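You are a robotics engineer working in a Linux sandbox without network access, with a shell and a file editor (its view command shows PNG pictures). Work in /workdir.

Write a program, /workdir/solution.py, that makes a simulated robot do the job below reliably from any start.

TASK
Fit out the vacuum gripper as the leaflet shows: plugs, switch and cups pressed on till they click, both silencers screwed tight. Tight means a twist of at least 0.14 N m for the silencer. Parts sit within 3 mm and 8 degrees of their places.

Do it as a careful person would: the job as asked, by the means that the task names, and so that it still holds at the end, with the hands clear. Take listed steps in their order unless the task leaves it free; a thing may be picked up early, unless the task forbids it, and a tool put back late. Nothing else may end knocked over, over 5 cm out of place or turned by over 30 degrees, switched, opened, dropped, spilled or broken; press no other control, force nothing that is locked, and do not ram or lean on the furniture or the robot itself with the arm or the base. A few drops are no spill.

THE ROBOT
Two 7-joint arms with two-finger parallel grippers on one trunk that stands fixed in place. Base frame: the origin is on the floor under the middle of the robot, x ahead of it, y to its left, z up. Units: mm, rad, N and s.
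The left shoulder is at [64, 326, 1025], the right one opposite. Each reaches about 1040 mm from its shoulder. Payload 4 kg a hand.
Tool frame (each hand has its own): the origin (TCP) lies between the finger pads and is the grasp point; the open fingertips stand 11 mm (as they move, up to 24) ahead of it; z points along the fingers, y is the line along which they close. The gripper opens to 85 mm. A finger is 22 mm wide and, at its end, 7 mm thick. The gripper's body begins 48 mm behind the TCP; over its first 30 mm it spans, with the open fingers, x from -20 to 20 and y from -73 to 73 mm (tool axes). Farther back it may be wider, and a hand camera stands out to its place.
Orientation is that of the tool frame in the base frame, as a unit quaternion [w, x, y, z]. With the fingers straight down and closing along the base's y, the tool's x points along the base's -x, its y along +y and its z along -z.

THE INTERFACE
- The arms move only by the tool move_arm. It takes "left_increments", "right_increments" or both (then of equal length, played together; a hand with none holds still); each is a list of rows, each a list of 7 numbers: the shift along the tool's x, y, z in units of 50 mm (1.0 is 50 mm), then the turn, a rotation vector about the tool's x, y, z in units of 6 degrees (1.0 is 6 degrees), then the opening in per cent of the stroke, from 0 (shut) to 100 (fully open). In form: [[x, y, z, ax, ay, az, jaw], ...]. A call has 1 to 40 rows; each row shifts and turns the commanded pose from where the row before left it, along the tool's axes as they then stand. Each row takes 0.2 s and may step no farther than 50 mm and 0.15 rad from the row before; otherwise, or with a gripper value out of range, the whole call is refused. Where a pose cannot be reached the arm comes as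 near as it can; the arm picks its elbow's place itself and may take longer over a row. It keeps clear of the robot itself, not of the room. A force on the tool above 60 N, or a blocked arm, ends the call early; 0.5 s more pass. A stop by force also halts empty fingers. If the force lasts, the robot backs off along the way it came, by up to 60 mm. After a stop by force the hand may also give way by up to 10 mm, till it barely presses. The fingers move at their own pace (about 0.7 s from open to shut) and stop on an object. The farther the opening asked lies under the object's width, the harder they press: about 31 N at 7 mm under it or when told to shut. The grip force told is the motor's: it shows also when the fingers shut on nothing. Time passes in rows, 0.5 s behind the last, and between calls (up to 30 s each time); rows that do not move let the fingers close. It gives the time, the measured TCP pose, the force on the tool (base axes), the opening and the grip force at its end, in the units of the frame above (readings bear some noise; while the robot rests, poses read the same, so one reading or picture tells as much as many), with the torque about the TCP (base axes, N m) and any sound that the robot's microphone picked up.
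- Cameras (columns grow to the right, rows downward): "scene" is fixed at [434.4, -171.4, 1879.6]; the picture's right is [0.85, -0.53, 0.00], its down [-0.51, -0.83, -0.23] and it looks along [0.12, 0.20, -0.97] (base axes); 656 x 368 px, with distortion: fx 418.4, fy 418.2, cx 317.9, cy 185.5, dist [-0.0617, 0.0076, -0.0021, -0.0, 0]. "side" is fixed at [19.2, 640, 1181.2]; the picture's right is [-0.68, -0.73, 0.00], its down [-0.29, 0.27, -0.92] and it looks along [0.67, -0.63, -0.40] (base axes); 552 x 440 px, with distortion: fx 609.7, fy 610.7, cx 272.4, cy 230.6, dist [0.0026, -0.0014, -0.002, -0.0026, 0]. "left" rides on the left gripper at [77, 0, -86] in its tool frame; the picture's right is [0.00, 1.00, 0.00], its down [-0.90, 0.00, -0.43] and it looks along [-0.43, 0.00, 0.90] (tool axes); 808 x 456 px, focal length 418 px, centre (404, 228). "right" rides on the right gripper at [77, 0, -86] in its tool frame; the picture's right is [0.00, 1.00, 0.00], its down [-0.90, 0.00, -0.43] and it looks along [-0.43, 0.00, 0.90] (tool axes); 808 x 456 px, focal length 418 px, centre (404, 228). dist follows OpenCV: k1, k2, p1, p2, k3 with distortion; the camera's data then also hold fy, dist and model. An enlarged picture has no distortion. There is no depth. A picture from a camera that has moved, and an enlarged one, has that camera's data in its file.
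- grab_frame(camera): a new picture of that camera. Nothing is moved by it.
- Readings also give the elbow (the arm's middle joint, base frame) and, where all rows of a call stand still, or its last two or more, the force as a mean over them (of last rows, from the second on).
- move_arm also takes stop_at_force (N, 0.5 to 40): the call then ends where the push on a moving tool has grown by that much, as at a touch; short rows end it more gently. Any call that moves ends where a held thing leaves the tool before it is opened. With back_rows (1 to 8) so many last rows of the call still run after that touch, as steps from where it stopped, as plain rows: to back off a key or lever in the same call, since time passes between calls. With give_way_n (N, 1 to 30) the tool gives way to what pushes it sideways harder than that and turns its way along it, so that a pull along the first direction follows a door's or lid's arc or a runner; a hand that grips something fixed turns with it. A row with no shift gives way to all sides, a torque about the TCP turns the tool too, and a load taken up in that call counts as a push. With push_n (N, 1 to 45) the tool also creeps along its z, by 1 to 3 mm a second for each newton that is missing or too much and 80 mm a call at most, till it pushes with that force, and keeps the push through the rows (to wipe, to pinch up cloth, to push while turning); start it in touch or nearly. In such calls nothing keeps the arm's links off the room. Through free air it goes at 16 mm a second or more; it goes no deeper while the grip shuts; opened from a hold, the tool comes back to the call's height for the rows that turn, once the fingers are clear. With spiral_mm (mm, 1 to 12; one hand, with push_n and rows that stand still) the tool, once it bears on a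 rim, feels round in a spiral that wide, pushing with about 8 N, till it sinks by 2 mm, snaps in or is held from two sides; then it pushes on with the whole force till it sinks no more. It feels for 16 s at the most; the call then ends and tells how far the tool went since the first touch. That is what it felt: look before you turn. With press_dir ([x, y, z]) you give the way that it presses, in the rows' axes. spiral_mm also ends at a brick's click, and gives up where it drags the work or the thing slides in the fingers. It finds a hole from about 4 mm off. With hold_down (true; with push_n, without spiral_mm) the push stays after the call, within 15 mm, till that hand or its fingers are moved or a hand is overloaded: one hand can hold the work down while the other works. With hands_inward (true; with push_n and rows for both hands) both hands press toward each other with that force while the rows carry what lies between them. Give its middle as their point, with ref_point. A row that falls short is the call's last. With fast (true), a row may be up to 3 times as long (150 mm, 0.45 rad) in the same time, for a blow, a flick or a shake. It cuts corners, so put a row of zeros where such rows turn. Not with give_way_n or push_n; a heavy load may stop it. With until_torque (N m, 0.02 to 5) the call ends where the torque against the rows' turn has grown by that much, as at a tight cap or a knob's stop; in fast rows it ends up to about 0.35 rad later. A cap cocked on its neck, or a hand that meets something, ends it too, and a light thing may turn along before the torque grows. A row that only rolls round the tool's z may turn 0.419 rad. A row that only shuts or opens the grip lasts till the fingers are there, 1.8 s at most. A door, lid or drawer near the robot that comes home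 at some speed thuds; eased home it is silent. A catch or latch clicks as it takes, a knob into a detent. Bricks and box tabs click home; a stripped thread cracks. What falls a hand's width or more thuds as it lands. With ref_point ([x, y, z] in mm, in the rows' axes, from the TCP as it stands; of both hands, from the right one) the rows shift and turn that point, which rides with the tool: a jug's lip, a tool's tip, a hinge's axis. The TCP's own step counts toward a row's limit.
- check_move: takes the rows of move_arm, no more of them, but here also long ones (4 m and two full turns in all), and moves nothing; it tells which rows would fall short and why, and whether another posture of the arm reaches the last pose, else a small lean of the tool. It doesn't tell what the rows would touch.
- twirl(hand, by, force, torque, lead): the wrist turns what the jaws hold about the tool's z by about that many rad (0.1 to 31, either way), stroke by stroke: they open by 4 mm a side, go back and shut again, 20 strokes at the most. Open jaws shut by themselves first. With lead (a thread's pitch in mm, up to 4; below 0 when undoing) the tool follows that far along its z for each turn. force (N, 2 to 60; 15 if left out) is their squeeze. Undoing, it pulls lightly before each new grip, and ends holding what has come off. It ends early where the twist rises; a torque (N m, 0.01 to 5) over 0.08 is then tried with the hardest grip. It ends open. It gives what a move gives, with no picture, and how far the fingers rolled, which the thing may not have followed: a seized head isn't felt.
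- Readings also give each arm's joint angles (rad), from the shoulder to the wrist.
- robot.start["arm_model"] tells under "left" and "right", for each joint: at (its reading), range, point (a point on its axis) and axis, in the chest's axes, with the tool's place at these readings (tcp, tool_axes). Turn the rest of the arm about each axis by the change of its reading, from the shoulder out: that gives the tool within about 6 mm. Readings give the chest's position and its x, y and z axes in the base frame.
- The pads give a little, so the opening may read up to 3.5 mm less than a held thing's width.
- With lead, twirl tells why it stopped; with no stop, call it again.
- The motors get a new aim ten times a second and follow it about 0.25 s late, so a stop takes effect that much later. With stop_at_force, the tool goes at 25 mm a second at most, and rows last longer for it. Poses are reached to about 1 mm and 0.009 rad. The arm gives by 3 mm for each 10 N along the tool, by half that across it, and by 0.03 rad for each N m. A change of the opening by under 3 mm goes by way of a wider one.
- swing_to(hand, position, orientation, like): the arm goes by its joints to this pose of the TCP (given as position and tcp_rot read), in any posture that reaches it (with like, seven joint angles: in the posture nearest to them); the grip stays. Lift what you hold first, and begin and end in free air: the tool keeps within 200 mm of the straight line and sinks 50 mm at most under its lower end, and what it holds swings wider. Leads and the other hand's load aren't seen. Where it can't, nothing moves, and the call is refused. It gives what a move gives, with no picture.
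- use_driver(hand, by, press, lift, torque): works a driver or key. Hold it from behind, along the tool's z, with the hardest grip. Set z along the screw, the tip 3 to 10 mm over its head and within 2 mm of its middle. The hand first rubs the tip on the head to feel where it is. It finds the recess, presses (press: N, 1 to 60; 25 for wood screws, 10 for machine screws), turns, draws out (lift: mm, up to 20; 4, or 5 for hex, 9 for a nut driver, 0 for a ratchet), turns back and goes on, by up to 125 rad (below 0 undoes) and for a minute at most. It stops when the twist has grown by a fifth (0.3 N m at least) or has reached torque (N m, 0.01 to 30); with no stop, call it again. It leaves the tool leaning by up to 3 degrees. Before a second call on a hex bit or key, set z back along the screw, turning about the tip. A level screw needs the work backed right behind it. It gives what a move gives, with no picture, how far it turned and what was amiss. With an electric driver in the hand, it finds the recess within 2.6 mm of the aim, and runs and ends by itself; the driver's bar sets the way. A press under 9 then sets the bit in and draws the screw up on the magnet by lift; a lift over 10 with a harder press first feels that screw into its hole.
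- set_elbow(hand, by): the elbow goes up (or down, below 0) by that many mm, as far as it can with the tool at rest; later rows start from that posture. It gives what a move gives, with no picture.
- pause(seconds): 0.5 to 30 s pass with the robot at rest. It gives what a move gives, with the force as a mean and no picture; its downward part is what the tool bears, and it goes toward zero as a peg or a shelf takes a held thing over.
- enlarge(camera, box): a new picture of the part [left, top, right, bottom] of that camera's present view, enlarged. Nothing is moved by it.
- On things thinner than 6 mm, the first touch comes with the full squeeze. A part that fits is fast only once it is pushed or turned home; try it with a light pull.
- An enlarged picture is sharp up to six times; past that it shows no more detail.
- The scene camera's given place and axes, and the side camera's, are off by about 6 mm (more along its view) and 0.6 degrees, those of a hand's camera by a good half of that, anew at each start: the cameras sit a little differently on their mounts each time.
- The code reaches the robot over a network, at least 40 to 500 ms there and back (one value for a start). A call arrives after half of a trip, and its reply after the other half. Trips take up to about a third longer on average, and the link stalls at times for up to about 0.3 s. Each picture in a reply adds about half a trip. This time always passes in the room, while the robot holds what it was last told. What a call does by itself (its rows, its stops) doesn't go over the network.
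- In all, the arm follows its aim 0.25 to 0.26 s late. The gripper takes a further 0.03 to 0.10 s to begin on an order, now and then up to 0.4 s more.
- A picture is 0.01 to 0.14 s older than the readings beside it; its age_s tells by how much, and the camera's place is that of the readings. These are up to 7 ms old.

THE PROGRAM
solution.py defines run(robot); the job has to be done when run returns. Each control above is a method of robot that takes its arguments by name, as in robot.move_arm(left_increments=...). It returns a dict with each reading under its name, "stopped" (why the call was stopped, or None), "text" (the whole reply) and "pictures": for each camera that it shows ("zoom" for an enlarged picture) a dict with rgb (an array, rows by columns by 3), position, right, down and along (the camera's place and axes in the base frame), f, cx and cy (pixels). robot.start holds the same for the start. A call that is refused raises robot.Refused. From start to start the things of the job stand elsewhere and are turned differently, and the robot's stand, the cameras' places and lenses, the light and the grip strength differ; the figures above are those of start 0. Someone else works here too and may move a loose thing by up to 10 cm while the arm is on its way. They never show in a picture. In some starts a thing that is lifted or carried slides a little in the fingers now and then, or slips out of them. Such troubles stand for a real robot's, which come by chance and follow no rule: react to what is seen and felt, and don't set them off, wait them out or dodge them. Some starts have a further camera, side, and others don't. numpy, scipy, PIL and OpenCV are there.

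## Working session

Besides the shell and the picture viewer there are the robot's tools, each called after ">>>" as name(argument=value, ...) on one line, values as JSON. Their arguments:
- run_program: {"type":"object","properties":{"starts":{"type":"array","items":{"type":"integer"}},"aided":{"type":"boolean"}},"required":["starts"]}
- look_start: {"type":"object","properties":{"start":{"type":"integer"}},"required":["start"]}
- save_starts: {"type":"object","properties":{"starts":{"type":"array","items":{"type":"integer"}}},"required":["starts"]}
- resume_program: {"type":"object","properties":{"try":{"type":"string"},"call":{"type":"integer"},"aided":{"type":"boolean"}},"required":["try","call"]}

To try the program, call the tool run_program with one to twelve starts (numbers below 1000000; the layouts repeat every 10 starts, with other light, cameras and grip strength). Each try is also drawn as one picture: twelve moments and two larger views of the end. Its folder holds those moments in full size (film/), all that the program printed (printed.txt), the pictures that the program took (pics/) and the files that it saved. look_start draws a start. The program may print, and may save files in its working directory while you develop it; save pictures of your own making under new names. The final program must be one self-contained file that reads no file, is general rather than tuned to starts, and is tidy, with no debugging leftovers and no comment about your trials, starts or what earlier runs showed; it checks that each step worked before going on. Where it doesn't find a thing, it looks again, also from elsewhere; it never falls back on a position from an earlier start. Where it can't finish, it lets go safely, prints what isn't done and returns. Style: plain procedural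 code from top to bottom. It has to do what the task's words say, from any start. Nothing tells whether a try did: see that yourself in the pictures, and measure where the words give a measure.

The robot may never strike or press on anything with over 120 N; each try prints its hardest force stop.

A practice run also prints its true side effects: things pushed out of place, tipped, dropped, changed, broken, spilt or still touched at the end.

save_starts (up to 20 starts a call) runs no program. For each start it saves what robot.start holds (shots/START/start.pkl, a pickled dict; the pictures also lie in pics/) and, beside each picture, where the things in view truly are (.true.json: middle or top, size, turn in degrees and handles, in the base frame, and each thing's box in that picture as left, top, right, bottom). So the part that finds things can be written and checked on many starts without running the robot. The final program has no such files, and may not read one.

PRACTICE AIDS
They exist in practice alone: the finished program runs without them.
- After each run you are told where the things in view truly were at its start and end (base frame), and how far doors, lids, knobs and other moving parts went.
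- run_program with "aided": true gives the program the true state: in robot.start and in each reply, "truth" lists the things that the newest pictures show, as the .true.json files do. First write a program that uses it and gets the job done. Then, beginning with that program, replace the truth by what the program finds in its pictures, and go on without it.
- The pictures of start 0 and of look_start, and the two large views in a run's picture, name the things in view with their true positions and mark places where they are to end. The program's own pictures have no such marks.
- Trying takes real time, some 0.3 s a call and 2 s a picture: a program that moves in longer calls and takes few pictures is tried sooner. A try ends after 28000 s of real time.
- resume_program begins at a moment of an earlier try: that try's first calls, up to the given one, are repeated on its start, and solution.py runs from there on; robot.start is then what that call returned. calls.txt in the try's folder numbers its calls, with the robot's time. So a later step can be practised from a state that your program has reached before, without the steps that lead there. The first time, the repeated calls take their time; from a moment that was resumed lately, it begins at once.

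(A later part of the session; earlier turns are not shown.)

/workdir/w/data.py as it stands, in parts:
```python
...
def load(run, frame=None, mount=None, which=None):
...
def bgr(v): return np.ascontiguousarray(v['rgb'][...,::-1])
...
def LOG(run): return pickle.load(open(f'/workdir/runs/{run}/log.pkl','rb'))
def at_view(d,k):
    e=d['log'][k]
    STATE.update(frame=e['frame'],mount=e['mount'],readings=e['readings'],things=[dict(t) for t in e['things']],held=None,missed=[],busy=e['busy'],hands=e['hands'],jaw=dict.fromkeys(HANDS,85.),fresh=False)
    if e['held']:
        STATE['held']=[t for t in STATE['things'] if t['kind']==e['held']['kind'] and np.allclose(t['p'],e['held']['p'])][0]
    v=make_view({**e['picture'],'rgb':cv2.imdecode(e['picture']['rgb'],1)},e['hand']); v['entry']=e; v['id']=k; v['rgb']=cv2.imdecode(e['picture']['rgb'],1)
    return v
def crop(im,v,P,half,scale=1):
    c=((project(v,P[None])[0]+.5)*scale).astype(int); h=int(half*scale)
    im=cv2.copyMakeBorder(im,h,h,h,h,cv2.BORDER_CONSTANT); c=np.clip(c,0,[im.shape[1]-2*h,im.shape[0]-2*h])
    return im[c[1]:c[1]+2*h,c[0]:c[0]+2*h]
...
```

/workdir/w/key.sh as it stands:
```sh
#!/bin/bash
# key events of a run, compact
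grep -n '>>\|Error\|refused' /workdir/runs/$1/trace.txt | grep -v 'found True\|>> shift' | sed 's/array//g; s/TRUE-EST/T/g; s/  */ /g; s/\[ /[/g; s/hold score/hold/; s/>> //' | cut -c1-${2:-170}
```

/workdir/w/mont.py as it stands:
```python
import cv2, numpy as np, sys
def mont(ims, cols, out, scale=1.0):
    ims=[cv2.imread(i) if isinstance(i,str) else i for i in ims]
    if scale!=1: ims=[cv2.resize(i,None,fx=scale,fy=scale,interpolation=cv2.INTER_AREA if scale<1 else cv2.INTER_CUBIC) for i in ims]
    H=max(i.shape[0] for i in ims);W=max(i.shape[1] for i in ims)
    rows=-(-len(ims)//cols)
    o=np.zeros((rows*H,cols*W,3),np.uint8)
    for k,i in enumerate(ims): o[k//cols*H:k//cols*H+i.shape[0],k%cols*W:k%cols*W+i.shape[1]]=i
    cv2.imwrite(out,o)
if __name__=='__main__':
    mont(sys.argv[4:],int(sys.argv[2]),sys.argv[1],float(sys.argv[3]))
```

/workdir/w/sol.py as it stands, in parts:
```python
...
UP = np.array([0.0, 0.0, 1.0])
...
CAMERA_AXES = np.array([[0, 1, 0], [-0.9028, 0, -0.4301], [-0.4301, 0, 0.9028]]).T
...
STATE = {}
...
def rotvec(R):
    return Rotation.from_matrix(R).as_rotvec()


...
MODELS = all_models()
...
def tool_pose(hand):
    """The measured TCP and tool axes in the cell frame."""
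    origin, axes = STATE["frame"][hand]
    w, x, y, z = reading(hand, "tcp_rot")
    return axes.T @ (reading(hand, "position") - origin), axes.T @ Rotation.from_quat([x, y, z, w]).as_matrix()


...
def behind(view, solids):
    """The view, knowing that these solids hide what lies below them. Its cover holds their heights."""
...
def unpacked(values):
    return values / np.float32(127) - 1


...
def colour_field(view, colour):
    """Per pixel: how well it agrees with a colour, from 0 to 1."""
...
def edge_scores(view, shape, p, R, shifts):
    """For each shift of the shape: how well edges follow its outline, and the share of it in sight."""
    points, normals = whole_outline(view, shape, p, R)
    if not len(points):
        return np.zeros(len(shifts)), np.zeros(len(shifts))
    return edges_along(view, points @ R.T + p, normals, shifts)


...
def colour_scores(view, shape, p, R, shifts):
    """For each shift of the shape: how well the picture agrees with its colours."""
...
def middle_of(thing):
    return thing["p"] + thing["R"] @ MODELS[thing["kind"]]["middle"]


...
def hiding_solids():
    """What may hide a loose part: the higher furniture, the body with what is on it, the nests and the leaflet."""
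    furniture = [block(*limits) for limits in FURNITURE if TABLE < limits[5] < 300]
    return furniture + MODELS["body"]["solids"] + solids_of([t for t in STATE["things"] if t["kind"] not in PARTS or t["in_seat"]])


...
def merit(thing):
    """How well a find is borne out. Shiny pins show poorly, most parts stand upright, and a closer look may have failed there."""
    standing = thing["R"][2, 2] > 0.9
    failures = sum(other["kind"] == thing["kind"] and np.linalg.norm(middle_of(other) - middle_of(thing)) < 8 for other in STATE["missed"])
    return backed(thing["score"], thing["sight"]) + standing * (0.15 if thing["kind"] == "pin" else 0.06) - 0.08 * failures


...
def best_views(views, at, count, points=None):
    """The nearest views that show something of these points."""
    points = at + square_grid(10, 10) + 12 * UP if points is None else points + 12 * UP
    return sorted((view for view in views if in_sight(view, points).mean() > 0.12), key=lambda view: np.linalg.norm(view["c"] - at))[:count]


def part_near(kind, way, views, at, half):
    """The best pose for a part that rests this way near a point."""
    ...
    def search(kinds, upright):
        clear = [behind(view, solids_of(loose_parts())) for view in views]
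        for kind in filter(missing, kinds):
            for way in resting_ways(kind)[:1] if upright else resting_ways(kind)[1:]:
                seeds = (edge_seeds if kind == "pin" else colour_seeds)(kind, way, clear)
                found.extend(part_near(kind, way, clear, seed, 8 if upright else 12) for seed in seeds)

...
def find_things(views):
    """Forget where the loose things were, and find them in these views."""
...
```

View /workdir/runs/020_start122/film.png

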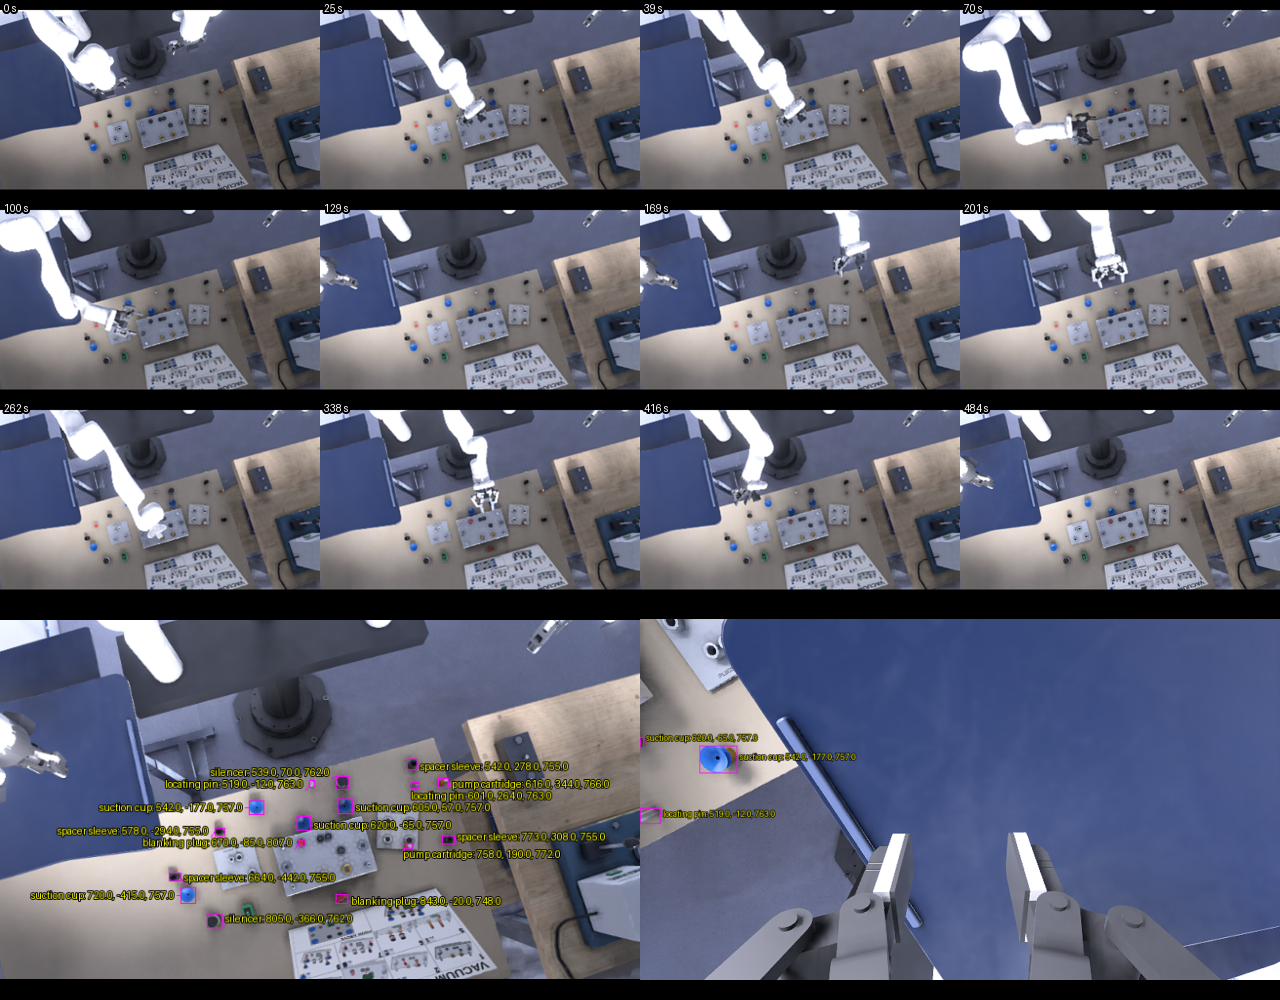

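```bash
cd /workdir && for r in 120 121 123 124 126 127 128 129; do echo == $r; w/key.sh 020_start$r 200 | grep -v 'things\|rise\|home home\|STROKES\|SCREWED True' | awk '/PLAN call/{k=$4" "; match($0,/\([0-9], -?[0-9]+\)/); k=k substr($0,RSTART,RLENGTH); if ($0 ~ /STAGE/) k=k" ST"; next} /hold/ && !/SLID/{next} {print k, $0}' | sed 's/tilt /t/g; s/hold //' | cut -c1-150; done
```

```text
== 120
plug (0, -38) ST 98:n67 0.40 T [0.8 -0.3 0.2] t0 SLID 0.54 [-0.3 -0. -0.4] turn 0.0 T [0.8 -0.3 -0.3] t0
switch (1, -90) ST 150:n149 0.17 SLID 0.59 [2.1 0. -0. ] turn 0.0 
switch (1, -38) ST 176:n221 0.34 SLID 0.73 [-1.2 -0. -1.6] turn 0.0 
switch (0, 0) 196:n172 0.02 SLID 0.56 [-2.4 0. 0. ] turn 0.0 
pin (0, 20) 272:n65 0.16 T [0.1 -0.4 0. ] t0 SLID 0.22 [0.5 -0. -1.4] turn 0.0 T [0.1 -0.4 -1.5] t0
silencer (0, 20) 383:n196 0.70 T [0.6 -1.2 0.1] t0 SLID 0.83 [0.9 -0. -2.4] turn 0.0 T [0.6 -1.2 -2.4] t0
silencer (0, 20) 388:n196 0.72 T [1. -1. -2.7] t0 SLID 0.82 [-0.5 0. 1.4] turn 0.0 T [1. -1. -1.2] t0
sleeve (0, 10) 640:n105 0.53 T [-0.3 -1.1 0.2] t0 SLID 0.65 [0.2 -0. -1. ] turn 0.0 T [-0.3 -1.1 -0.8] t0
sleeve (0, 20) 745:n125 0.44 T [-0.2 -0.6 0.1] t0 SLID 0.56 [-0.6 0. -0.2] turn 0.0 T [0.1 -0.1 0.1] t0
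cup (0, 20) 787:n134 0.63 T [-0.3 -0.7 1.1] t1 SLID 0.78 [-0.6 0. -0.2] turn 0.0 T [-0. -0.1 1.1] t1
cup (0, 0) 854:n213 0.46 T [-0.2 -0.8 1.1] t2 SLID 0.82 [-1.2 0. -0. ] turn 0.0 T [0.4 0.2 1.1] t2
cup (0, 0) 883:n210 0.70 T [0.5 -0.8 0.1] t0 SLID 0.82 [-0. -0. 1.] turn 0.0 T [0.5 -0.8 1.1] t0
== 121
plug (0, 0) 51:n56 0.50 T [-0.5 1.1 0.4] t0 SLID 0.59 [0. 0. -1.] turn 0.0 T [-0.5 1.1 -0.6] t0
switch (2, 0) 110:n141 0.75 SLID 0.82 [-0. 0. -1.] turn 0.0 
sleeve (0, 0) 531:n93 0.58 T [0.4 -0.7 0.5] t0 SLID 0.72 [0. 0. -1.] turn 0.0 T [0.4 -0.7 -0.5] t0
== 123
plug (0, -20) 122:n65 0.24 T [-0.1 0.1 0.7] t1 SLID 0.61 [-1.7 0. 0.6] turn 0.0 T [-1.3 -1.2 0.7] t1
switch (2, 10) 160:n160 0.56 SLID 0.76 [-1.4 0. 0.8] turn 0.0 
silencer (0, 135) ST 323:n96 0.25 T [0.7 -0.1 -1.6] t90 SLID 0.74 [1.7 0. -0.4] turn 0.0 T [1.1 -0.8 -3.1] t90
silencer (0, 90) ST 343:n111 -0.02 T [-2.2 -5.1 0.6] t91 SLID 0.76 [-2.4 0. 0. ] turn 0.0 T [-3.2 -7.3 0.6] t91
silencer (0, 38) 370:n51 0.42 T [0.7 -1.4 9.1] t176 SLID 0.86 [-13.6 0.1 17.3] turn 0.0 T [0.7 -1.4 31.1] t176
silencer (0, 38) 386:caught False
silencer (0, 38) 395:caught False
silencer (0, 38) 396:home None depth 7.5 off [-0.5 -1.6 2.4] []
silencer (0, 38) 403:n51 0.66 T [0.2 -2.1 31.1] t179 SLID 0.79 [4.6 0.1 -5.9] turn 0.0 T [0.2 -2.1 23.6] t179
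silencer (0, 38) 424:home None depth 7.5 off [-0.4 -0.8 10.1] []
silencer (0, 20) 466:home None depth 7.5 off [1.2 -1. 33.6] []
silencer (0, 20) 488:home None depth 7.5 off [-0.1 -1.2 33.4] []
silencer (0, 20) 492:LOST silencer
silencer (0, -45) 681: !! swing_to refused it found no way there; nothing moved
silencer (0, -45) 686:n185 0.43 T [0.5 0.4 0.6] t0 SLID 0.70 [-2.3 0. 2.3] turn 0.0 T [3.7 -0.5 0.6] t0
cup (0, 10) 963:n174 0.80 T [-0.2 -0.5 -0.2] t0 SLID 0.88 [-0.2 -0. 1. ] turn 0.0 T [-0.2 -0.5 0.8] t0
== 124
plug (0, 0) 86:n62 0.45 T [0.2 0.2 0.6] t0 SLID 0.55 [0. -0. -1.] turn 0.0 T [0.2 0.2 -0.4] t0
pin (0, 10) 191:n80 0.31 T [-0.4 0.8 0.2] t1 SLID 0.45 [-0.3 0. 1.5] turn 0.0 T [-0.4 0.8 1.7] t1
pin (0, 10) 212:caught False
pin (0, 10) 220:caught False
pin (0, 10) 221:home None depth 16 off [-0.2 -2.3 -2.4] []
pin (0, 10) 229:n80 0.22 T [-0.4 0.3 1.9] t2 SLID 0.48 [1.8 -0. -0.2] turn 3.0 T [-0.2 -0.2 1.4] t2
pin (0, 10) 249:caught False
pin (0, 10) 257:caught False
pin (0, 10) 258:home None depth 16 off [-0.4 -1.8 -2.2] []
pin (0, 10) 264:n80 0.15 T [0.4 0.9 2.4] t2 SLID 0.37 [1.8 0. -0.8] turn 3.0 T [0.2 0.4 1.4] t2
pin (0, 0) 284:n84 0.33 T [-0. -0.7 -0.4] t0 SLID 0.41 [0. 0. -1.5] turn 0.0 T [-0. -0.7 -1.9] t0
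sleeve (0, 0) 581:n106 0.57 T [0.8 0.1 0. ] t0 SLID 0.71 [-0.6 0. 0. ] turn 0.0 T [0.4 0.5 0. ] t0
cup (0, 0) 830:n216 0.52 T [0.4 -0. 0.3] t0 SLID 0.80 [-0.9 0. -0. ] turn 0.0 T [0.2 0.9 0.3] t0
== 126
plug (0, 0) 48:n37 0.31 T [-0.1 -0.8 0.1] t0 SLID 0.60 [-3.9 -0. -1.3] turn -9.0 T [-0.1 0.8 -1. ] t0
switch (2, -90) ST 137:n119 0.59 SLID 0.66 [-0. -0. 1.] turn 0.0 
pin (0, 0) 192:n70 0.09 T [0.3 0.3 0.5] t0 SLID 0.30 [-0.1 -0. 22.5] turn 0.0 T [0.3 0.3 23. ] t0
pin (0, 0) 210:caught False
pin (0, 0) 215:caught False
pin (0, 0) 216:home None depth 16 off [1.3 -1.1 -22.9] []
pin (0, 0) 221:n70 -0.05 T [0.2 -0.7 23. ] t1 SLID 0.39 [-1.7 0.2 15.5] turn -1.5 T [0. -0. 38.5] t1
pin (0, 0) 238:caught False
pin (0, 0) 243:caught False
pin (0, 0) 244:home None depth 16 off [0.7 -0.3 -38.5] []
pin (0, 0) 271:n56 0.05 T [0.3 -0.1 -0.1] t0 SLID 0.54 [-3.8 0. 22.7] turn -15.0 T [0.9 -2.3 23.3] t0
pin (0, 0) 276:n56 0.24 T [2. -8.2 22.6] t15 SLID 0.66 [-0.3 0. 24.3] turn 0.0 T [3.5 -14. 46.1] t15
pin (0, 0) 281:n56 0.43 T [3.6 -14.4 45.5] t15 SLID 0.72 [-0.7 0. 16.4] turn 0.0 T [4.5 -17.8 61.5] t15
pin (0, 0) 286:n56 0.01 T [-0.1 -18.7 61.5] t15 SLID 0.26 [-31.4 -0. -2.8] turn -19.5 T [-0.1 4.6 68.2] t15
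pin (0, 0) 291:n56 0.10 T [-17.6 4.9 66.3] t34 SLID 0.22 [-7.9 -0. 11.5] turn 0.0 T [-17.6 4.9 80.3] t34
pin (0, 0) 311:n70 0.13 T [-0.2 -1.1 0.4] t0 SLID 0.49 [-4.7 -0.1 22.4] turn -16.5 T [0.2 -2.8 23.7] t0
pin (0, 0) 316:n70 0.12 T [2.6 -8.4 22.3] t16 SLID 0.39 [11.1 0. -1.6] turn 12.0 T [4. -13.6 18.2] t16
pin (0, 0) 321:n70 0.06 T [2.3 -10.3 20.2] t5 SLID 0.41 [-1.2 0. 16. ] turn 0.0 T [2.3 -10.3 36.2] t5
pin (0, 0) 337:caught False
pin (0, 0) 345:caught False
pin (0, 0) 346:home None depth 16 off [-0.5 -1.5 -20.1] []
pin (0, 0) 351:n70 -0.05 T [2.9 -10.1 36.3] t5 SLID 0.40 [12.1 -0. -5.6] turn 10.5 T [4.9 -17.3 30.2] t5
pin (0, 0) 356:n70 -0.13 T [3.8 -11.6 33.5] t6 SLID 0.45 [3. -0. 13.5] turn 1.5 T [4. -12.6 47.2] t6
pin (0, 0) 373:caught False
pin (0, 0) 378:caught False
pin (0, 0) 379:home None depth 16 off [0.2 -3.5 -46.4] []
pin (0, 0) 394:found False pin [-200. 120.5 -50. ] score 0.03 sight 1.00 T [20.1 -45.3 -16.8] t90
pin (0, 0) 396:PICK FAILED
pin (0, -90) ST 432:n40 0.13 T [0.4 -0.2 0.4] t90 SLID 0.51 [-0.3 0. -1.5] turn 0.0 T [0.5 0.1 -1.1] t90
pin (0, 0) 529:n69 0.01 T [0.1 -0.6 0.4] t1 SLID 0.40 [-3.1 -0.1 22.4] turn -15.0 T [0.1 -3.5 23.6] t1
pin (0, 0) 534:n69 0.11 T [0.1 -9.4 21.6] t15 SLID 0.52 [-6.3 -0.1 23.3] turn -4.5 T [0.1 -11.2 45.8] t15
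pin (0, 0) 539:n69 0.35 T [0.1 -14.9 44.8] t19 SLID 0.74 [-10. -0. 22.1] turn -3.0 T [0.1 -14. 69. ] t19
pin (0, 0) 544:n69 0.01 T [7.6 -16.3 68.3] t23 SLID 0.48 [-9.8 0. -18.7] turn -7.5 T [2.1 -4.2 55.1] t23
pin (0, 0) 558:found False pin [-199.3 120.1 -50. ] score 0.07 sight 1.00 T [37.7 -25.1 -16.8] t90
pin (0, 0) 560:PICK FAILED
pin (0, -90) ST 594:n42 0.22 T [-0.1 -0.6 0.6] t89 SLID 0.35 [-0. 0. -1.] turn 0.0 T [-0.1 -0.6 -0.4] t89
cartridge (0, -10) 650:n94 0.40 T [-1. 0.2 0.6] t1 SLID 0.55 [-4.4 -0. 0. ] turn -6.0 T [-1.4 1.8 -0. ] t1
silencer (0, 0) 742:n204 0.67 T [0.1 0.2 1. ] t0 SLID 0.82 [0. -0. -1.] turn 0.0 T [0.1 0.2 -0. ] t0
silencer (0, 0) 842:n185 0.69 T [-0.7 0. 0.4] t0 SLID 0.76 [0. -0. 0.5] turn 0.0 T [-0.7 0. 0.9] t0
sleeve (0, 0) 986:n97 0.30 T [-0.2 0.8 0.1] t0 SLID 0.67 [-0. -0. 1.5] turn 0.0 T [-0.2 0.8 1.6] t0
sleeve (0, 0) 1011:caught False
sleeve (0, 0) 1023:caught False
sleeve (0, 0) 1024:home None depth 42 off [1.2 -1.6 -1.6] []
sleeve (0, 0) 1031:n97 0.60 T [-0.3 0.7 1.9] t0 SLID 0.65 [-0. 0. 0.5] turn 0.0 T [-0.3 0.7 2.4] t0
sleeve (0, 0) 1053:caught False
sleeve (0, 0) 1054:home None depth 42 off [1.6 -1.6 -1.7] []
sleeve (0, 0) 1114:n106 0.63 T [-0.3 -0.8 0.1] t1 SLID 0.69 [-0. -0. 0.5] turn 0.0 T [-0.3 -0.8 0.6] t1
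sleeve (0, 0) 1161:n108 0.41 T [-0.6 -1.2 0.1] t1 SLID 0.57 [0. 0. -1.] turn 0.0 T [-0.6 -1.2 -0.9] t1
cup (0, 0) 1231:n209 0.60 T [-0.3 -1.2 -0.1] t0 SLID 0.69 [-0.6 0. 0. ] turn 0.0 T [-0.3 -0.6 -0.1] t0
cup (0, -20) 1310:n217 0.56 T [-0. 1.1 -0.4] t1 SLID 0.70 [0.3 0. 0.9] turn 0.0 T [-0. 1.1 0.6] t1
== 127
switch (2, -10) 119:n158 0.43 SLID 0.79 [1.8 0. -0.3] turn 0.0 
pin (0, 10) 170:NEIGHBOUR MOVED 0.04825208981831868 0.3046639231824417
pin (0, 10) 171:PICK FAILED
silencer (0, 0) 282:found False silencer [261.9 -137.7 -50. ] score 0.00 sight 1.00 T [53.4 -27.5 -0.2] t0
silencer (0, 0) 284:PICK FAILED
silencer (0, 0) 313:n167 0.73 T [-0.5 0.8 -0.3] t0 SLID 0.80 [-0. -0. -1.] turn 0.0 T [-0.5 0.8 -1.3] t0
cup (0, 0) 702:n190 0.72 T [-0. -0.6 0.1] t0 SLID 0.78 [-0. -0. -1.] turn 0.0 T [-0. -0.6 -0.9] t0
cup (0, -10) 733:n202 0.75 T [-0.2 0.7 -0.2] t1 SLID 0.81 [-0.1 -0. -0.5] turn 0.0 T [-0.2 0.7 -0.7] t1
== 128
plug (0, 0) 48:LOST plug
plug (0, 0) 49:PICK FAILED
plug (0, 0) 94:n57 0.56 T [0.6 -0. -1.4] t0 SLID 0.69 [0. 0. 1.] turn 0.0 T [0.6 -0. -0.4] t0
switch (2, 0) 173:n177 0.69 SLID 0.78 [-0. -0. -1.] turn 0.0 
sleeve (0, 0) 554:n108 0.57 T [0.3 -0.9 0.1] t0 SLID 0.75 [0. 0. -1.] turn 0.0 T [0.3 -0.9 -0.9] t0
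sleeve (0, 0) 617:found False sleeve [234.6 -213.6 -50. ] score 0.00 sight 1.00 T [85.3 29.3 -0.2] t0
sleeve (0, 0) 619:PICK FAILED
sleeve (0, -20) 650:n110 0.53 T [-0.1 0.2 -0.4] t0 SLID 0.66 [0.2 0. 0.5] turn 0.0 T [-0.1 0.2 0.1] t0
cup (0, 0) 786:n201 0.57 T [0.2 -0. 0.4] t1 SLID 0.82 [-1.2 0. -0. ] turn 0.0 T [0.2 1.2 0.4] t1
== 129
pin (0, 0) 215:n68 0.17 T [-0.1 1.5 -0.6] t0 SLID 0.44 [5.8 0. 4.2] turn 12.0 T [0.2 0.5 4.1] t0
pin (0, 0) 220:n68 0.15 T [-0.3 1.4 4.9] t12 SLID 0.25 [3.3 0.1 15.7] turn 0.0 T [-0.3 1.4 20.9] t12
pin (0, 0) 238:caught False
pin (0, 0) 243:caught False
pin (0, 0) 244:home None depth 16 off [-2.4 3.5 -11.5] []
pin (0, 0) 253:n68 -0.04 T [-0.6 0.7 20.9] t12 SLID 0.36 [6.1 -0.2 10.3] turn 4.5 T [-0. -1.3 32.3] t12
pin (0, 0) 258:n68 0.06 T [-0. 1.7 32.2] t16 SLID 0.33 [4.5 0. 15.3] turn 0.0 T [-0. 1.7 48.2] t16
pin (0, 0) 274:caught False
pin (0, 0) 279:caught False
pin (0, 0) 280:home None depth 16 off [-3.1 4.2 -38. ] []
pin (0, 0) 286:n68 0.01 T [0.6 1.5 48. ] t16 SLID 0.12 [-4.2 -0. -14.4] turn 0.0 T [0.6 1.5 33. ] t16
pin (0, 0) 312:n51 0.04 T [-0.2 0.7 0.4] t0 SLID 0.57 [-4. -0. 22.6] turn -16.5 T [0.4 -1.5 23.9] t0
pin (0, 0) 317:n51 0.17 T [2.2 -8.1 21.8] t16 SLID 0.61 [-0.9 0.1 23.7] turn 0.0 T [3.7 -13.6 44.8] t16
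pin (0, 0) 322:n51 0.16 T [3.8 -13.2 45.2] t16 SLID 0.55 [1.3 0.1 16. ] turn 0.0 T [5.3 -18.7 60.2] t16
pin (0, 0) 327:n51 -0.01 T [15.5 -12.2 60.9] t16 SLID 0.30 [-26.2 -0. -11.4] turn -18.0 T [-1.2 0.9 58.2] t16
pin (0, 0) 341:found False pin [-220.8 -159.8 -50. ] score 0.13 sight 1.00 T [31.5 -20.8 -17.1] t90
pin (0, 0) 343:PICK FAILED
silencer (0, 0) 505:n177 0.63 T [-0.3 1. 0.2] t0 SLID 0.75 [-0. 0. -1.] turn 0.0 T [-0.3 1. -0.8] t0
sleeve (0, 0) 717:n102 0.37 T [-0.2 0.2 0.3] t1 SLID 0.67 [0. -0. -1.5] turn 0.0 T [-0.2 0.2 -1.2] t1
sleeve (0, 0) 738:caught False
sleeve (0, 0) 748:caught False
sleeve (0, 0) 749:home None depth 42 off [-0.6 -0.4 1.4] []
sleeve (0, 0) 755:n102 0.41 T [-0.3 0.3 -1.4] t0 SLID 0.67 [-0. -0. 1.] turn 0.0 T [-0.3 0.3 -0.4] t0
sleeve (0, 0) 792:n93 0.73 T [-0.1 -0.4 0.4] t0 SLID 0.78 [-0. 0. -0.5] turn 0.0 T [-0.1 -0.4 -0.1] t0
sleeve (0, 0) 828:n102 0.25 T [1.1 -0.9 0.5] t0 SLID 0.68 [0. -0. -2.] turn 0.0 T [1.1 -0.9 -1.5] t0
sleeve (0, 0) 852:caught False
sleeve (0, 0) 862:caught False
sleeve (0, 0) 863:home None depth 42 off [-2. 1. 2.] []
sleeve (0, 0) 870:n102 0.63 T [0.5 -0.4 -1.7] t1 SLID 0.71 [0. -0. 1.] turn 0.0 T [0.5 -0.4 -0.7] t1
sleeve (0, 0) 913:n93 0.51 T [-0.2 -0.1 -0.2] t0 SLID 0.71 [-0. 0. -1.] turn 0.0 T [-0.2 -0.1 -1.2] t0
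cup (0, 0) 948:n181 0.64 T [-0.4 1. 0.3] t0 SLID 0.77 [0. 0. -1.] turn 0.0 T [-0.4 1. -0.7] t0
```

```bash
cd /workdir/w && cat > h9.py <<'E'
from data import *
d=LOG('020_start129')
for k,e in enumerate(d['log']):
    if e['held'] and k<70:
        v=at_view(d,k); h=e['hand']; p,R=tool_pose(h)
        print(k,e['n'],e['held']['kind'],'t',e['readings']['t'],'cam in tool',(v['c']-p)@R,np.degrees(rotvec(R.T@v['C']@CAMERA_AXES.T)),{a:b for a,b in e['picture'].items() if a in('age_s',)})
E
python3 h9.py; sed -n 40,60p ../runs/020_start129/calls.txt; ls ../runs/020_start129/pics | head -30; cat ../runs/020_start129/pics/*zoom.json | head -c 1200
```

```text
20 67 plug t 226.6 cam in tool [ 81.74  -1.64 -92.1 ] [-0.04  0.01  0.08] {'age_s': 0.021}
21 71 plug t 235.0 cam in tool [ 81.55  -2.17 -92.04] [-0.08  0.04  0.08] {'age_s': 0.025}
25 100 plug t 282.6 cam in tool [ 80.97  -3.37 -91.68] [-0.04 -0.1   0.09] {'age_s': 0.046}
26 104 plug t 292.9 cam in tool [ 81.03  -2.49 -91.78] [-0.07  0.    0.09] {'age_s': 0.033}
30 128 switch t 333.4 cam in tool [ 80.74  -1.95 -91.03] [-0.02 -0.11  0.06] {'age_s': 0.022}
31 132 switch t 343.3 cam in tool [ 80.99  -3.24 -91.56] [-0.02 -0.03  0.08] {'age_s': 0.042}
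35 161 pin t 390.1 cam in tool [ 80.82  -2.53 -91.69] [-0.03 -0.04  0.05] {'age_s': 0.032}
36 165 pin t 399.0 cam in tool [ 81.21  -1.82 -91.87] [-0.03 -0.01  0.16] {'age_s': 0.026}
40 187 pin t 436.2 cam in tool [ 81.03  -2.61 -91.78] [-0.11 -0.11  0.08] {'age_s': 0.047}
41 191 pin t 445.7 cam in tool [ 81.23  -2.01 -91.44] [-0.15 -0.1   0.05] {'age_s': 0.023}
42 195 pin t 453.7 cam in tool [ 81.05  -2.36 -91.92] [-0.14  0.07  0.03] {'age_s': 0.039}
43 223 pin t 499.0 cam in tool [ 81.07  -2.07 -91.36] [-0.07  0.02  0.01] {'age_s': 0.03}
44 227 pin t 506.7 cam in tool [ 81.18  -1.9  -91.61] [-0.15 -0.02  0.05] {'age_s': 0.046}
45 250 pin t 552.1 cam in tool [ 82.18  -1.97 -91.79] [-0.09  0.04  0.03] {'age_s': 0.03}
46 254 pin t 562.5 cam in tool [ 82.    -1.9  -91.95] [-0.08  0.07  0.03] {'age_s': 0.027}
49 268 pin t 592.2 cam in tool [ 81.64  -1.74 -91.59] [-0.03 -0.05  0.05] {'age_s': 0.052}
50 272 pin t 600.8 cam in tool [ 81.58  -1.7  -91.82] [-0.01 -0.06  0.04] {'age_s': 0.036}
51 276 pin t 609.0 cam in tool [ 81.53  -1.87 -91.85] [-0.09 -0.11  0.07] {'age_s': 0.036}
52 280 pin t 616.2 cam in tool [ 81.5   -2.17 -91.78] [-0.19  0.04  0.06] {'age_s': 0.045}
53 284 pin t 627.4 cam in tool [ 81.09  -2.92 -92.1 ] [-0.12  0.    0.1 ] {'age_s': 0.03}
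54 288 pin t 639.1 cam in tool [ 81.69  -2.68 -92.45] [-0.05 -0.06 -0.01] {'age_s': 0.035}
65 326 pin t 753.5 cam in tool [ 80.99  -2.56 -91.61] [-0.07 -0.07  0.06] {'age_s': 0.022}
66 330 pin t 765.9 cam in tool [ 81.83  -2.09 -91.77] [-0.09 -0.07  0.05] {'age_s': 0.043}
69 344 pin t 796.5 cam in tool [ 81.88  -1.73 -91.98] [-0.01 -0.    0.05] {'age_s': 0.046}
40 152.3 s pause
41 152.6 s grab_frame
42 155.8 s swing_to
43 157.0 s pause
44 157.3 s grab_frame
45 159.9 s swing_to
46 161.3 s pause
47 161.6 s grab_frame
48 165.4 s swing_to
49 166.7 s pause
50 167.0 s grab_frame
51 169.5 s swing_to
52 170.8 s pause
53 171.2 s grab_frame
54 174.1 s swing_to
55 175.4 s pause
56 175.7 s grab_frame
57 207.5 s move_arm
58 212.3 s swing_to
59 213.6 s pause
60 213.9 s grab_frame
000_left.json
000_left.png
000_right.json
000_right.png
000_scene.json
000_scene.png
000_side.json
000_side.png
010_right.json
010_right.png
015_right.json
015_right.png
019_right.json
019_right.png
023_right.json
023_right.png
027_right.json
027_right.png
031_right.json
031_right.png
035_right.json
035_right.png
038_right.json
038_right.png
042_right.json
042_right.png
046_right.json
046_right.png
050_right.json
050_right.png
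{"position": [510.3, -756.2, 886.5], "right": [-0.8649, -0.5018, 0.0057], "down": [-0.451, 0.7823, 0.4296], "along": [-0.22, 0.369, -0.903], "f": 620.3, "cx": 404.0, "cy": 185.7, "age_s": 0.054}{"position": [511.4, -759.8, 869.7], "right": [-0.8676, -0.4974, -0.0021], "down": [-0.4501, 0.7832, 0.4291], "along": [-0.2117, 0.3732, -0.9033], "f": 660.4, "cx": 404.8, "cy": 150.5, "age_s": 0.021}{"position": [548.7, -572.9, 946.3], "right": [-0.4996, -0.8662, -0.0002], "down": [-0.7815, 0.4507, 0.4315], "along": [-0.3737, 0.2158, -0.9022], "f": 661.3, "cx": 404.0, "cy": 150.4, "age_s": 0.025}{"position": [550.0, -573.5, 950.7], "right": [-0.5072, -0.8619, -0.0005], "down": [-0.7777, 0.4575, 0.4313], "along": [-0.3714, 0.2191, -0.9022], "f": 601.5, "cx": 399.0, "cy": 186.2, "age_s": 0.034}{"position": [680.6, -350.1, 886.0], "right": [0.7035, -0.7108, -0.0005], "down": [-0.6404, -0.6342, 0.4332], "along": [-0.3082, -0.3045, -0.9013], "f": 631.9, "cx": 411.6, "cy": 156.1, "age_s": 0.041}{"position": [678.1, -346.9, 868.0], "right": [0.7096, -0.7046, -0.0002], "down": [-0.635, -0.6396, 0.4331], "along": [-0.3054, -0.3072, -0.9013], "f": 663.6, "cx": 404.0, "cy": 131.9, "age_s": 0.046}{"pos
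```

```bash
cd /workdir && for r in 120 121 122 123 124 125 126 127 128 129; do w/key.sh 020_start$r 200 | awk -v r=$r '/PLAN call/{k=$4; first=1; next} /hold n/ && first {first=0; print r,k,$0}' | python3 -c "
import sys,re
for l in sys.stdin:
    m=re.search(r'hold n\d+ \S+ T \[([^\]]*)\]',l)
    if m and max(abs(float(x)) for x in m.group(1).split())>1.6: print(l.strip()[:150])"; done; w/key.sh 020_start123 250 | sed -n '/PLAN call.*silencer/,/SCREWED/p' | head -40; grep '>> things' runs/020_start123/trace.txt
```

```text
120 plug 64:hold n45 0.87 T [-0. -1.7 -0.8] tilt 0
120 silencer 506:hold n194 0.78 T [0.3 -1.9 -0.4] tilt 0
120 sleeve 713:hold n109 0.64 T [0.3 -1.7 -0.1] tilt 0
121 silencer 370:hold n188 0.81 T [-0.2 1.7 0.3] tilt 0
123 cartridge 261:hold n99 0.69 T [0.5 -1.7 0.6] tilt 1
123 silencer 343:hold n111 -0.02 T [-2.2 -5.1 0.6] tilt 91 SLID 0.76 [-2.4 0. 0. ] turn 0.0 T [-3.2 -7.3 0.6] tilt 91
123 silencer 370:hold n51 0.42 T [0.7 -1.4 9.1] tilt 176 SLID 0.86 [-13.6 0.1 17.3] turn 0.0 T [0.7 -1.4 31.1] tilt 176
125 pin 410:hold n37 0.36 T [0.3 7.6 -0.4] tilt 91
125 pin 437:hold n38 0.31 T [5.9 4.2 0.4] tilt 92
125 pin 479:hold n77 -0.11 T [0.5 0.1 3.3] tilt 0 SLID 0.51 [1.3 0. 1.7] turn 0.0 T [0.4 -2. 3.3] tilt 0
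307:PLAN call 262 silencer [-45. 48. 18.5] ('silencer', ([-293., -175., -6.]), 'right', (0, 135), ([-13.9, 0. , 4.9]), 'c3.2', 'STAGE [-29. -179. -35.]')
323:hold n96 0.25 T [0.7 -0.1 -1.6] tilt 90 SLID 0.74 [1.7 0. -0.4] turn 0.0 T [1.1 -0.8 -3.1] tilt 90
328:PLAN call 280 silencer [-45. 48. 18.5] ('silencer', ([-29., -179., -35.]), 'right', (0, 90), ([-14. , 0. , 14.8]), 'c0.5', 'STAGE [-191. -140. -35.]')
343:hold n111 -0.02 T [-2.2 -5.1 0.6] tilt 91 SLID 0.76 [-2.4 0. 0. ] turn 0.0 T [-3.2 -7.3 0.6] tilt 91
348:hold n111 0.72 T [-2.5 -6.7 0.8] tilt 91
353:PLAN call 301 silencer [-45. 48. 18.5] ('silencer', ([-191., -139., -35.]), 'right', (0, 38), ([-17.5, 0. , 42.4]), 'c3.6', 'seat')
370:hold n51 0.42 T [0.7 -1.4 9.1] tilt 176 SLID 0.86 [-13.6 0.1 17.3] turn 0.0 T [0.7 -1.4 31.1] tilt 176
386:caught False
395:caught False
396:home None depth 7.5 off [-0.5 -1.6 2.4] []
403:hold n51 0.66 T [0.2 -2.1 31.1] tilt 179 SLID 0.79 [4.6 0.1 -5.9] turn 0.0 T [0.2 -2.1 23.6] tilt 179
408:hold n51 0.77 T [0.5 -1.9 23.8] tilt 179
424:home None depth 7.5 off [-0.4 -0.8 10.1] []
431:hold n51 0.82 T [0.5 -1.8 23.4] tilt 180
436:PLAN call 372 silencer [-45. 48. 18.5] ('silencer', ([-40., -161., -50.]), 'right', (0, 20), ([-12. , 0. , 44.7]), 'c1.2', 'seat')
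451:hold n169 0.70 T [-0.4 -0. 0.2] tilt 180
466:home None depth 7.5 off [1.2 -1. 33.6] []
472:hold n169 0.69 T [-0.4 -0.3 0.2] tilt 180
488:home None depth 7.5 off [-0.1 -1.2 33.4] []
492:LOST silencer
496:rise None score 0.01 T [-159.4 -234.2 -75.2] tilt 91
511:things 6 views; missing {'silencer': 1} lea[-17 168]:0.83 lef[-235 -39]:0.86 rig[235 -40]:0.71 cup[117 -153]:0.93 cup[-128 -131]:0.92 cup[320 100]:0.90 cup[235 -166]:0.87 sle[-260 87]:0.88 sle[48 -123]:0.83 sle[-261 -125]:0.81 sle[178 -189]:0.64 
528:things 13 views; missing {} lea[-17 168]:0.83 lef[-235 -39]:0.86 rig[235 -40]:0.71 cup[117 -153]:0.93 cup[-128 -131]:0.93 cup[320 100]:0.90 cup[235 -167]:0.88 sle[-260 -125]:0.86 sle[48 -123]:0.85 sil[428 -150]:0.85 sle[178 -190]:0.85 sle[-259 87
529:PLAN call 465 silencer [-45. 48. 18.5] ('silencer', ([-189., -199., -35.]), 'left', (0, 45), ([-20.7, 0. , 39.5]), 'c4.3', 'seat')
548:hold n100 0.71 T [-0.1 0.2 0.4] tilt 1
560:home home depth 7.5 off [1.1 -0.4 -0. ] []
569:rise 1.5 score 0.69 T [1. -0.5 0.1] tilt 0
571:STROKES call 500 ('right', (0, 20), ([-12. , 0. , 41.7]), (1.5707963267948966))
662:rise 0.0 score 0.78 T [0.5 -1.2 0.3] tilt 0
664:SCREWED True [-45. 48. 14.]
665:PLAN call 572 silencer [15. 48. 18.5] ('silencer', ([428., -150., -50.]), 'right', (0, -45), ([24.7, 0. , 39.5]), 'c4.8', 'seat')
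681: !! swing_to refused it found no way there; nothing moved
686:hold n185 0.43 T [0.5 0.4 0.6] tilt 0 SLID 0.70 [-2.3 0. 2.3] turn 0.0 T [3.7 -0.5 0.6] tilt 0
691:hold n185 0.76 T [2.5 -0.8 0.3] tilt 0
702:home home depth 7.5 off [-1.2 -0.6 0.5] []
709:rise 0.5 score 0.73 T [0.5 -1.1 0.8] tilt 0
711:STROKES call 609 ('right', (0, 20), ([-12. , 0. , 41.7]), (1.9198621771937625))
788:rise 0.0 score 0.81 T [0.5 -1.1 0.3] tilt 0
790:SCREWED True [15. 48. 14.]
>> things 14 views; missing {} lea[-17 168]:0.83 lef[-235  -39]:0.86 rig[235 -40]:0.71 cup[-128 -131]:0.89 cup[ 235 -167]:0.85 cup[ 117 -153]:0.85 cup[320 100]:0.85 car[-183 -118]:0.81 car[-106 -182]:0.79 plu[ 331 -150]:0.78 plu[377 -58]:0.75 swi[190  46]:0.75 sle[-259   87]:0.91 sle[ 178 -190]:0.89 sle[  48 -123]:0.87 sle[-260 -125]:0.85 pin[ -18 -162]:0.76 pin[-359  -78]:0.71 sil[-293 -174]L:0.44 sil[ 427 -149]L:0.41
>> things 21 views; missing {} lea[-17 168]:0.83 lef[-235  -39]:0.86 rig[235 -40]:0.71 cup[-128 -131]:0.90 cup[320 100]:0.89 cup[ 235 -167]:0.89 cup[ 117 -152]:0.87 car[-106 -182]:0.81 plu[377 -57]:0.78 car[-183 -118]:0.78 swi[190  46]:0.74 plu[ 331 -150]:0.74 sle[-259   87]:0.87 sle[ 178 -190]:0.87 sle[  47 -123]:0.86 sle[-260 -125]:0.86 pin[ -18 -162]:0.74 pin[-359  -79]:0.72 sil[-293 -175]L:0.48 sil[ 427 -149]L:0.43
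>> things 6 views; missing {'silencer': 1} lea[-17 168]:0.83 lef[-235  -39]:0.86 rig[235 -40]:0.71 cup[ 117 -153]:0.93 cup[-128 -131]:0.92 cup[320 100]:0.90 cup[ 235 -166]:0.87 sle[-260   87]:0.88 sle[  48 -123]:0.83 sle[-261 -125]:0.81 sle[ 178 -189]:0.64 sil[-189 -199]L:0.48
>> things 13 views; missing {} lea[-17 168]:0.83 lef[-235  -39]:0.86 rig[235 -40]:0.71 cup[ 117 -153]:0.93 cup[-128 -131]:0.93 cup[320 100]:0.90 cup[ 235 -167]:0.88 sle[-260 -125]:0.86 sle[  48 -123]:0.85 sil[ 428 -150]:0.85 sle[ 178 -190]:0.85 sle[-259   87]:0.83 sil[-189 -199]L:0.60
```

```bash
cd /workdir/w && cat > s1.py <<'E'
from data import *
run=sys.argv[1]; d=LOG(run)
ks=[k for k,e in enumerate(d['log']) if e['hand']][:int(sys.argv[2])]
e=d['log'][ks[-1]+1]
_,views=load(run,e['frame'],e['mount'],ks); views=[v for v in views if v]
STATE['things']=[]; found=find_things(views)
for t in sorted(found,key=lambda t:-merit(t)):
    if t['kind']=='silencer': print(t['kind'],middle_of(t).round(),t['R'][:,2].round(1),'%.2f %.2f %.1f'%(merit(t),t['score'],t['sight']),any(t is u for u in STATE['things']))
ims=[]
for P in eval(sys.argv[3]):
    P=np.array([*P,-50.]); vs=[behind(v,hiding_solids()) for v in views]
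    t=part_near('silencer',np.eye(3),vs,P,8); print(P,t['p'],t['score'],t['sight'])
    for v in best_views(vs,P,5):
        print('  ',v['id'],edge_scores(v,MODELS['silencer']['shape'],t['p'],t['R'],np.zeros((1,3))),colour_scores(v,MODELS['silencer']['shape'],t['p'],t['R'],np.zeros((1,3))))
        ims.append(np.vstack([crop(cv2.resize(bgr(v),None,fx=2,fy=2),v,P+20*UP,55,2),crop(cv2.resize(cv2.cvtColor(((unpacked(colour_field(v,'black')))*255).astype(np.uint8),8),None,fx=2,fy=2),v,P+20*UP,55,2)]))
while len(ims)%5: ims.append(ims[0]*0)
cv2.imwrite('a.png',np.vstack([np.hstack(ims[i:i+5]) for i in range(0,len(ims),5)]))
E
python3 s1.py 020_start123 21 "[(-293,-175),(427,-149)]"
```

```text
silencer [-293. -175.  -28.] [-0.  0. -1.] 0.48 0.48 4.1 True
silencer [ 427. -149.  -28.] [ 0.  0. -1.] 0.43 0.43 4.0 True
silencer [-410.  265.  -35.] [ 0.  1. -0.] 0.20 0.20 2.0 False
silencer [-401.  317.  -28.] [-0. -0.  1.] 0.17 0.15 1.0 False
silencer [-398.  315.  -28.] [ 0. -0.  1.] 0.17 0.15 1.0 False
silencer [-398.  315.  -28.] [ 0. -0.  1.] 0.17 0.15 1.0 False
silencer [-410.  257.  -35.] [ 0.  1. -0.] 0.16 0.16 2.0 False
silencer [-400.  317.  -28.] [-0. -0.  1.] 0.16 0.15 1.0 False
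silencer [-400.  316.  -28.] [-0. -0.  1.] 0.16 0.14 1.0 False
silencer [-416.  329.  -28.] [ 0. -0. -1.] 0.16 0.23 1.0 False
silencer [-399.  315.  -28.] [-0. -0.  1.] 0.16 0.14 1.0 False
silencer [-399.  315.  -28.] [-0. -0.  1.] 0.16 0.14 1.0 False
silencer [-399.  315.  -28.] [-0. -0.  1.] 0.16 0.14 1.0 False
silencer [-398.  315.  -28.] [ 0. -0.  1.] 0.16 0.14 1.0 False
silencer [-398.  315.  -28.] [ 0. -0.  1.] 0.16 0.14 1.0 False
silencer [-398.  315.  -28.] [ 0. -0.  1.] 0.16 0.14 1.0 False
silencer [-395.  313.  -28.] [ 0. -0.  1.] 0.15 0.13 1.0 False
silencer [-396.  313.  -28.] [-0. -0.  1.] 0.15 0.13 1.0 False
silencer [-420.  331.  -35.] [-0.8  0.6 -0. ] 0.15 0.21 1.0 False
silencer [ 60. -59.  15.] [ 1. -0. -0.] 0.14 0.14 5.0 False
silencer [-385.  304.  -28.] [0. 0. 1.] 0.13 0.09 1.0 False
silencer [188.  40. -28.] [ 0.  0. -1.] 0.12 0.12 2.6 False
silencer [ 429. -158.  -28.] [-0. -0. -1.] 0.12 0.12 4.0 False
silencer [-415.  112.  -35.] [ 0. -1.  0.] 0.11 0.11 4.9 False
silencer [190.  39. -35.] [-0.6 -0.8 -0.1] 0.11 0.11 2.0 False
silencer [-415. -118.  -35.] [ 0. -1. -0.] 0.10 0.10 3.6 False
silencer [-415.   42.  -35.] [ 0.  1. -0.] 0.10 0.10 4.7 False
silencer [ 45. -67.  15.] [-0.  1.  0.] 0.10 0.10 4.6 False
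silencer [-297. -184.  -35.] [-0.2 -1.  -0. ] 0.09 0.09 3.9 False
silencer [ 420. -178.  -35.] [-0.6 -0.8 -0. ] 0.09 0.09 4.0 False
silencer [ 121. -252.  -35.] [-0.5 -0.9 -0. ] 0.09 0.10 1.4 False
silencer [ 63. -75. -28.] [ 0. -0. -1.] 0.08 0.08 2.1 False
silencer [-360.  320.  -28.] [ 0. -0.  1.] 0.08 0.02 1.0 False
silencer [-360.  320.  -28.] [-0. -0.  1.] 0.08 0.02 1.0 False
silencer [-33.   1.  15.] [0.8 0.6 0. ] 0.07 0.07 4.8 False
silencer [318.  79. -28.] [-0.  0. -1.] 0.06 0.06 3.7 False
silencer [-15. -58.  15.] [-1.  0.  0.] 0.06 0.06 4.9 False
silencer [-66. -75. -28.] [-0.  0. -1.] 0.06 0.06 2.6 False
silencer [-57. -67.  15.] [ 0.3 -1.   0. ] 0.05 0.05 4.8 False
silencer [ 515. -161.  -28.] [-0.  0. -1.] 0.03 0.03 3.0 False
silencer [-279.  326.  -35.] [ 0.2 -1.  -0. ] 0.02 0.04 0.7 False
silencer [-308.  326.  -28.] [-0.  0. -1.] 0.02 0.03 1.0 False
silencer [ 471. -154.  -28.] [ 0.  0. -1.] 0.02 0.02 3.0 False
[-293. -175.  -50.] [-295.07 -174.87  -50.  ] 0.737257830924235 3.9926881720430107
   21 (array([0.95]), array([0.57])) [0.85]
   9 (array([0.9]), array([1.])) [0.81]
   10 (array([0.93]), array([0.42])) [0.92]
   14 (array([0.88]), array([1.])) [0.87]
   2 (array([0.85]), array([1.])) [0.74]
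[ 427. -149.  -50.] [ 427.89 -149.19  -50.  ] 0.7612336753816016 4.0
   16 (array([0.93]), array([1.])) [0.91]
   15 (array([0.83]), array([1.])) [0.86]
   12 (array([0.93]), array([1.])) [0.85]
   3 (array([0.87]), array([1.])) [0.8]
```

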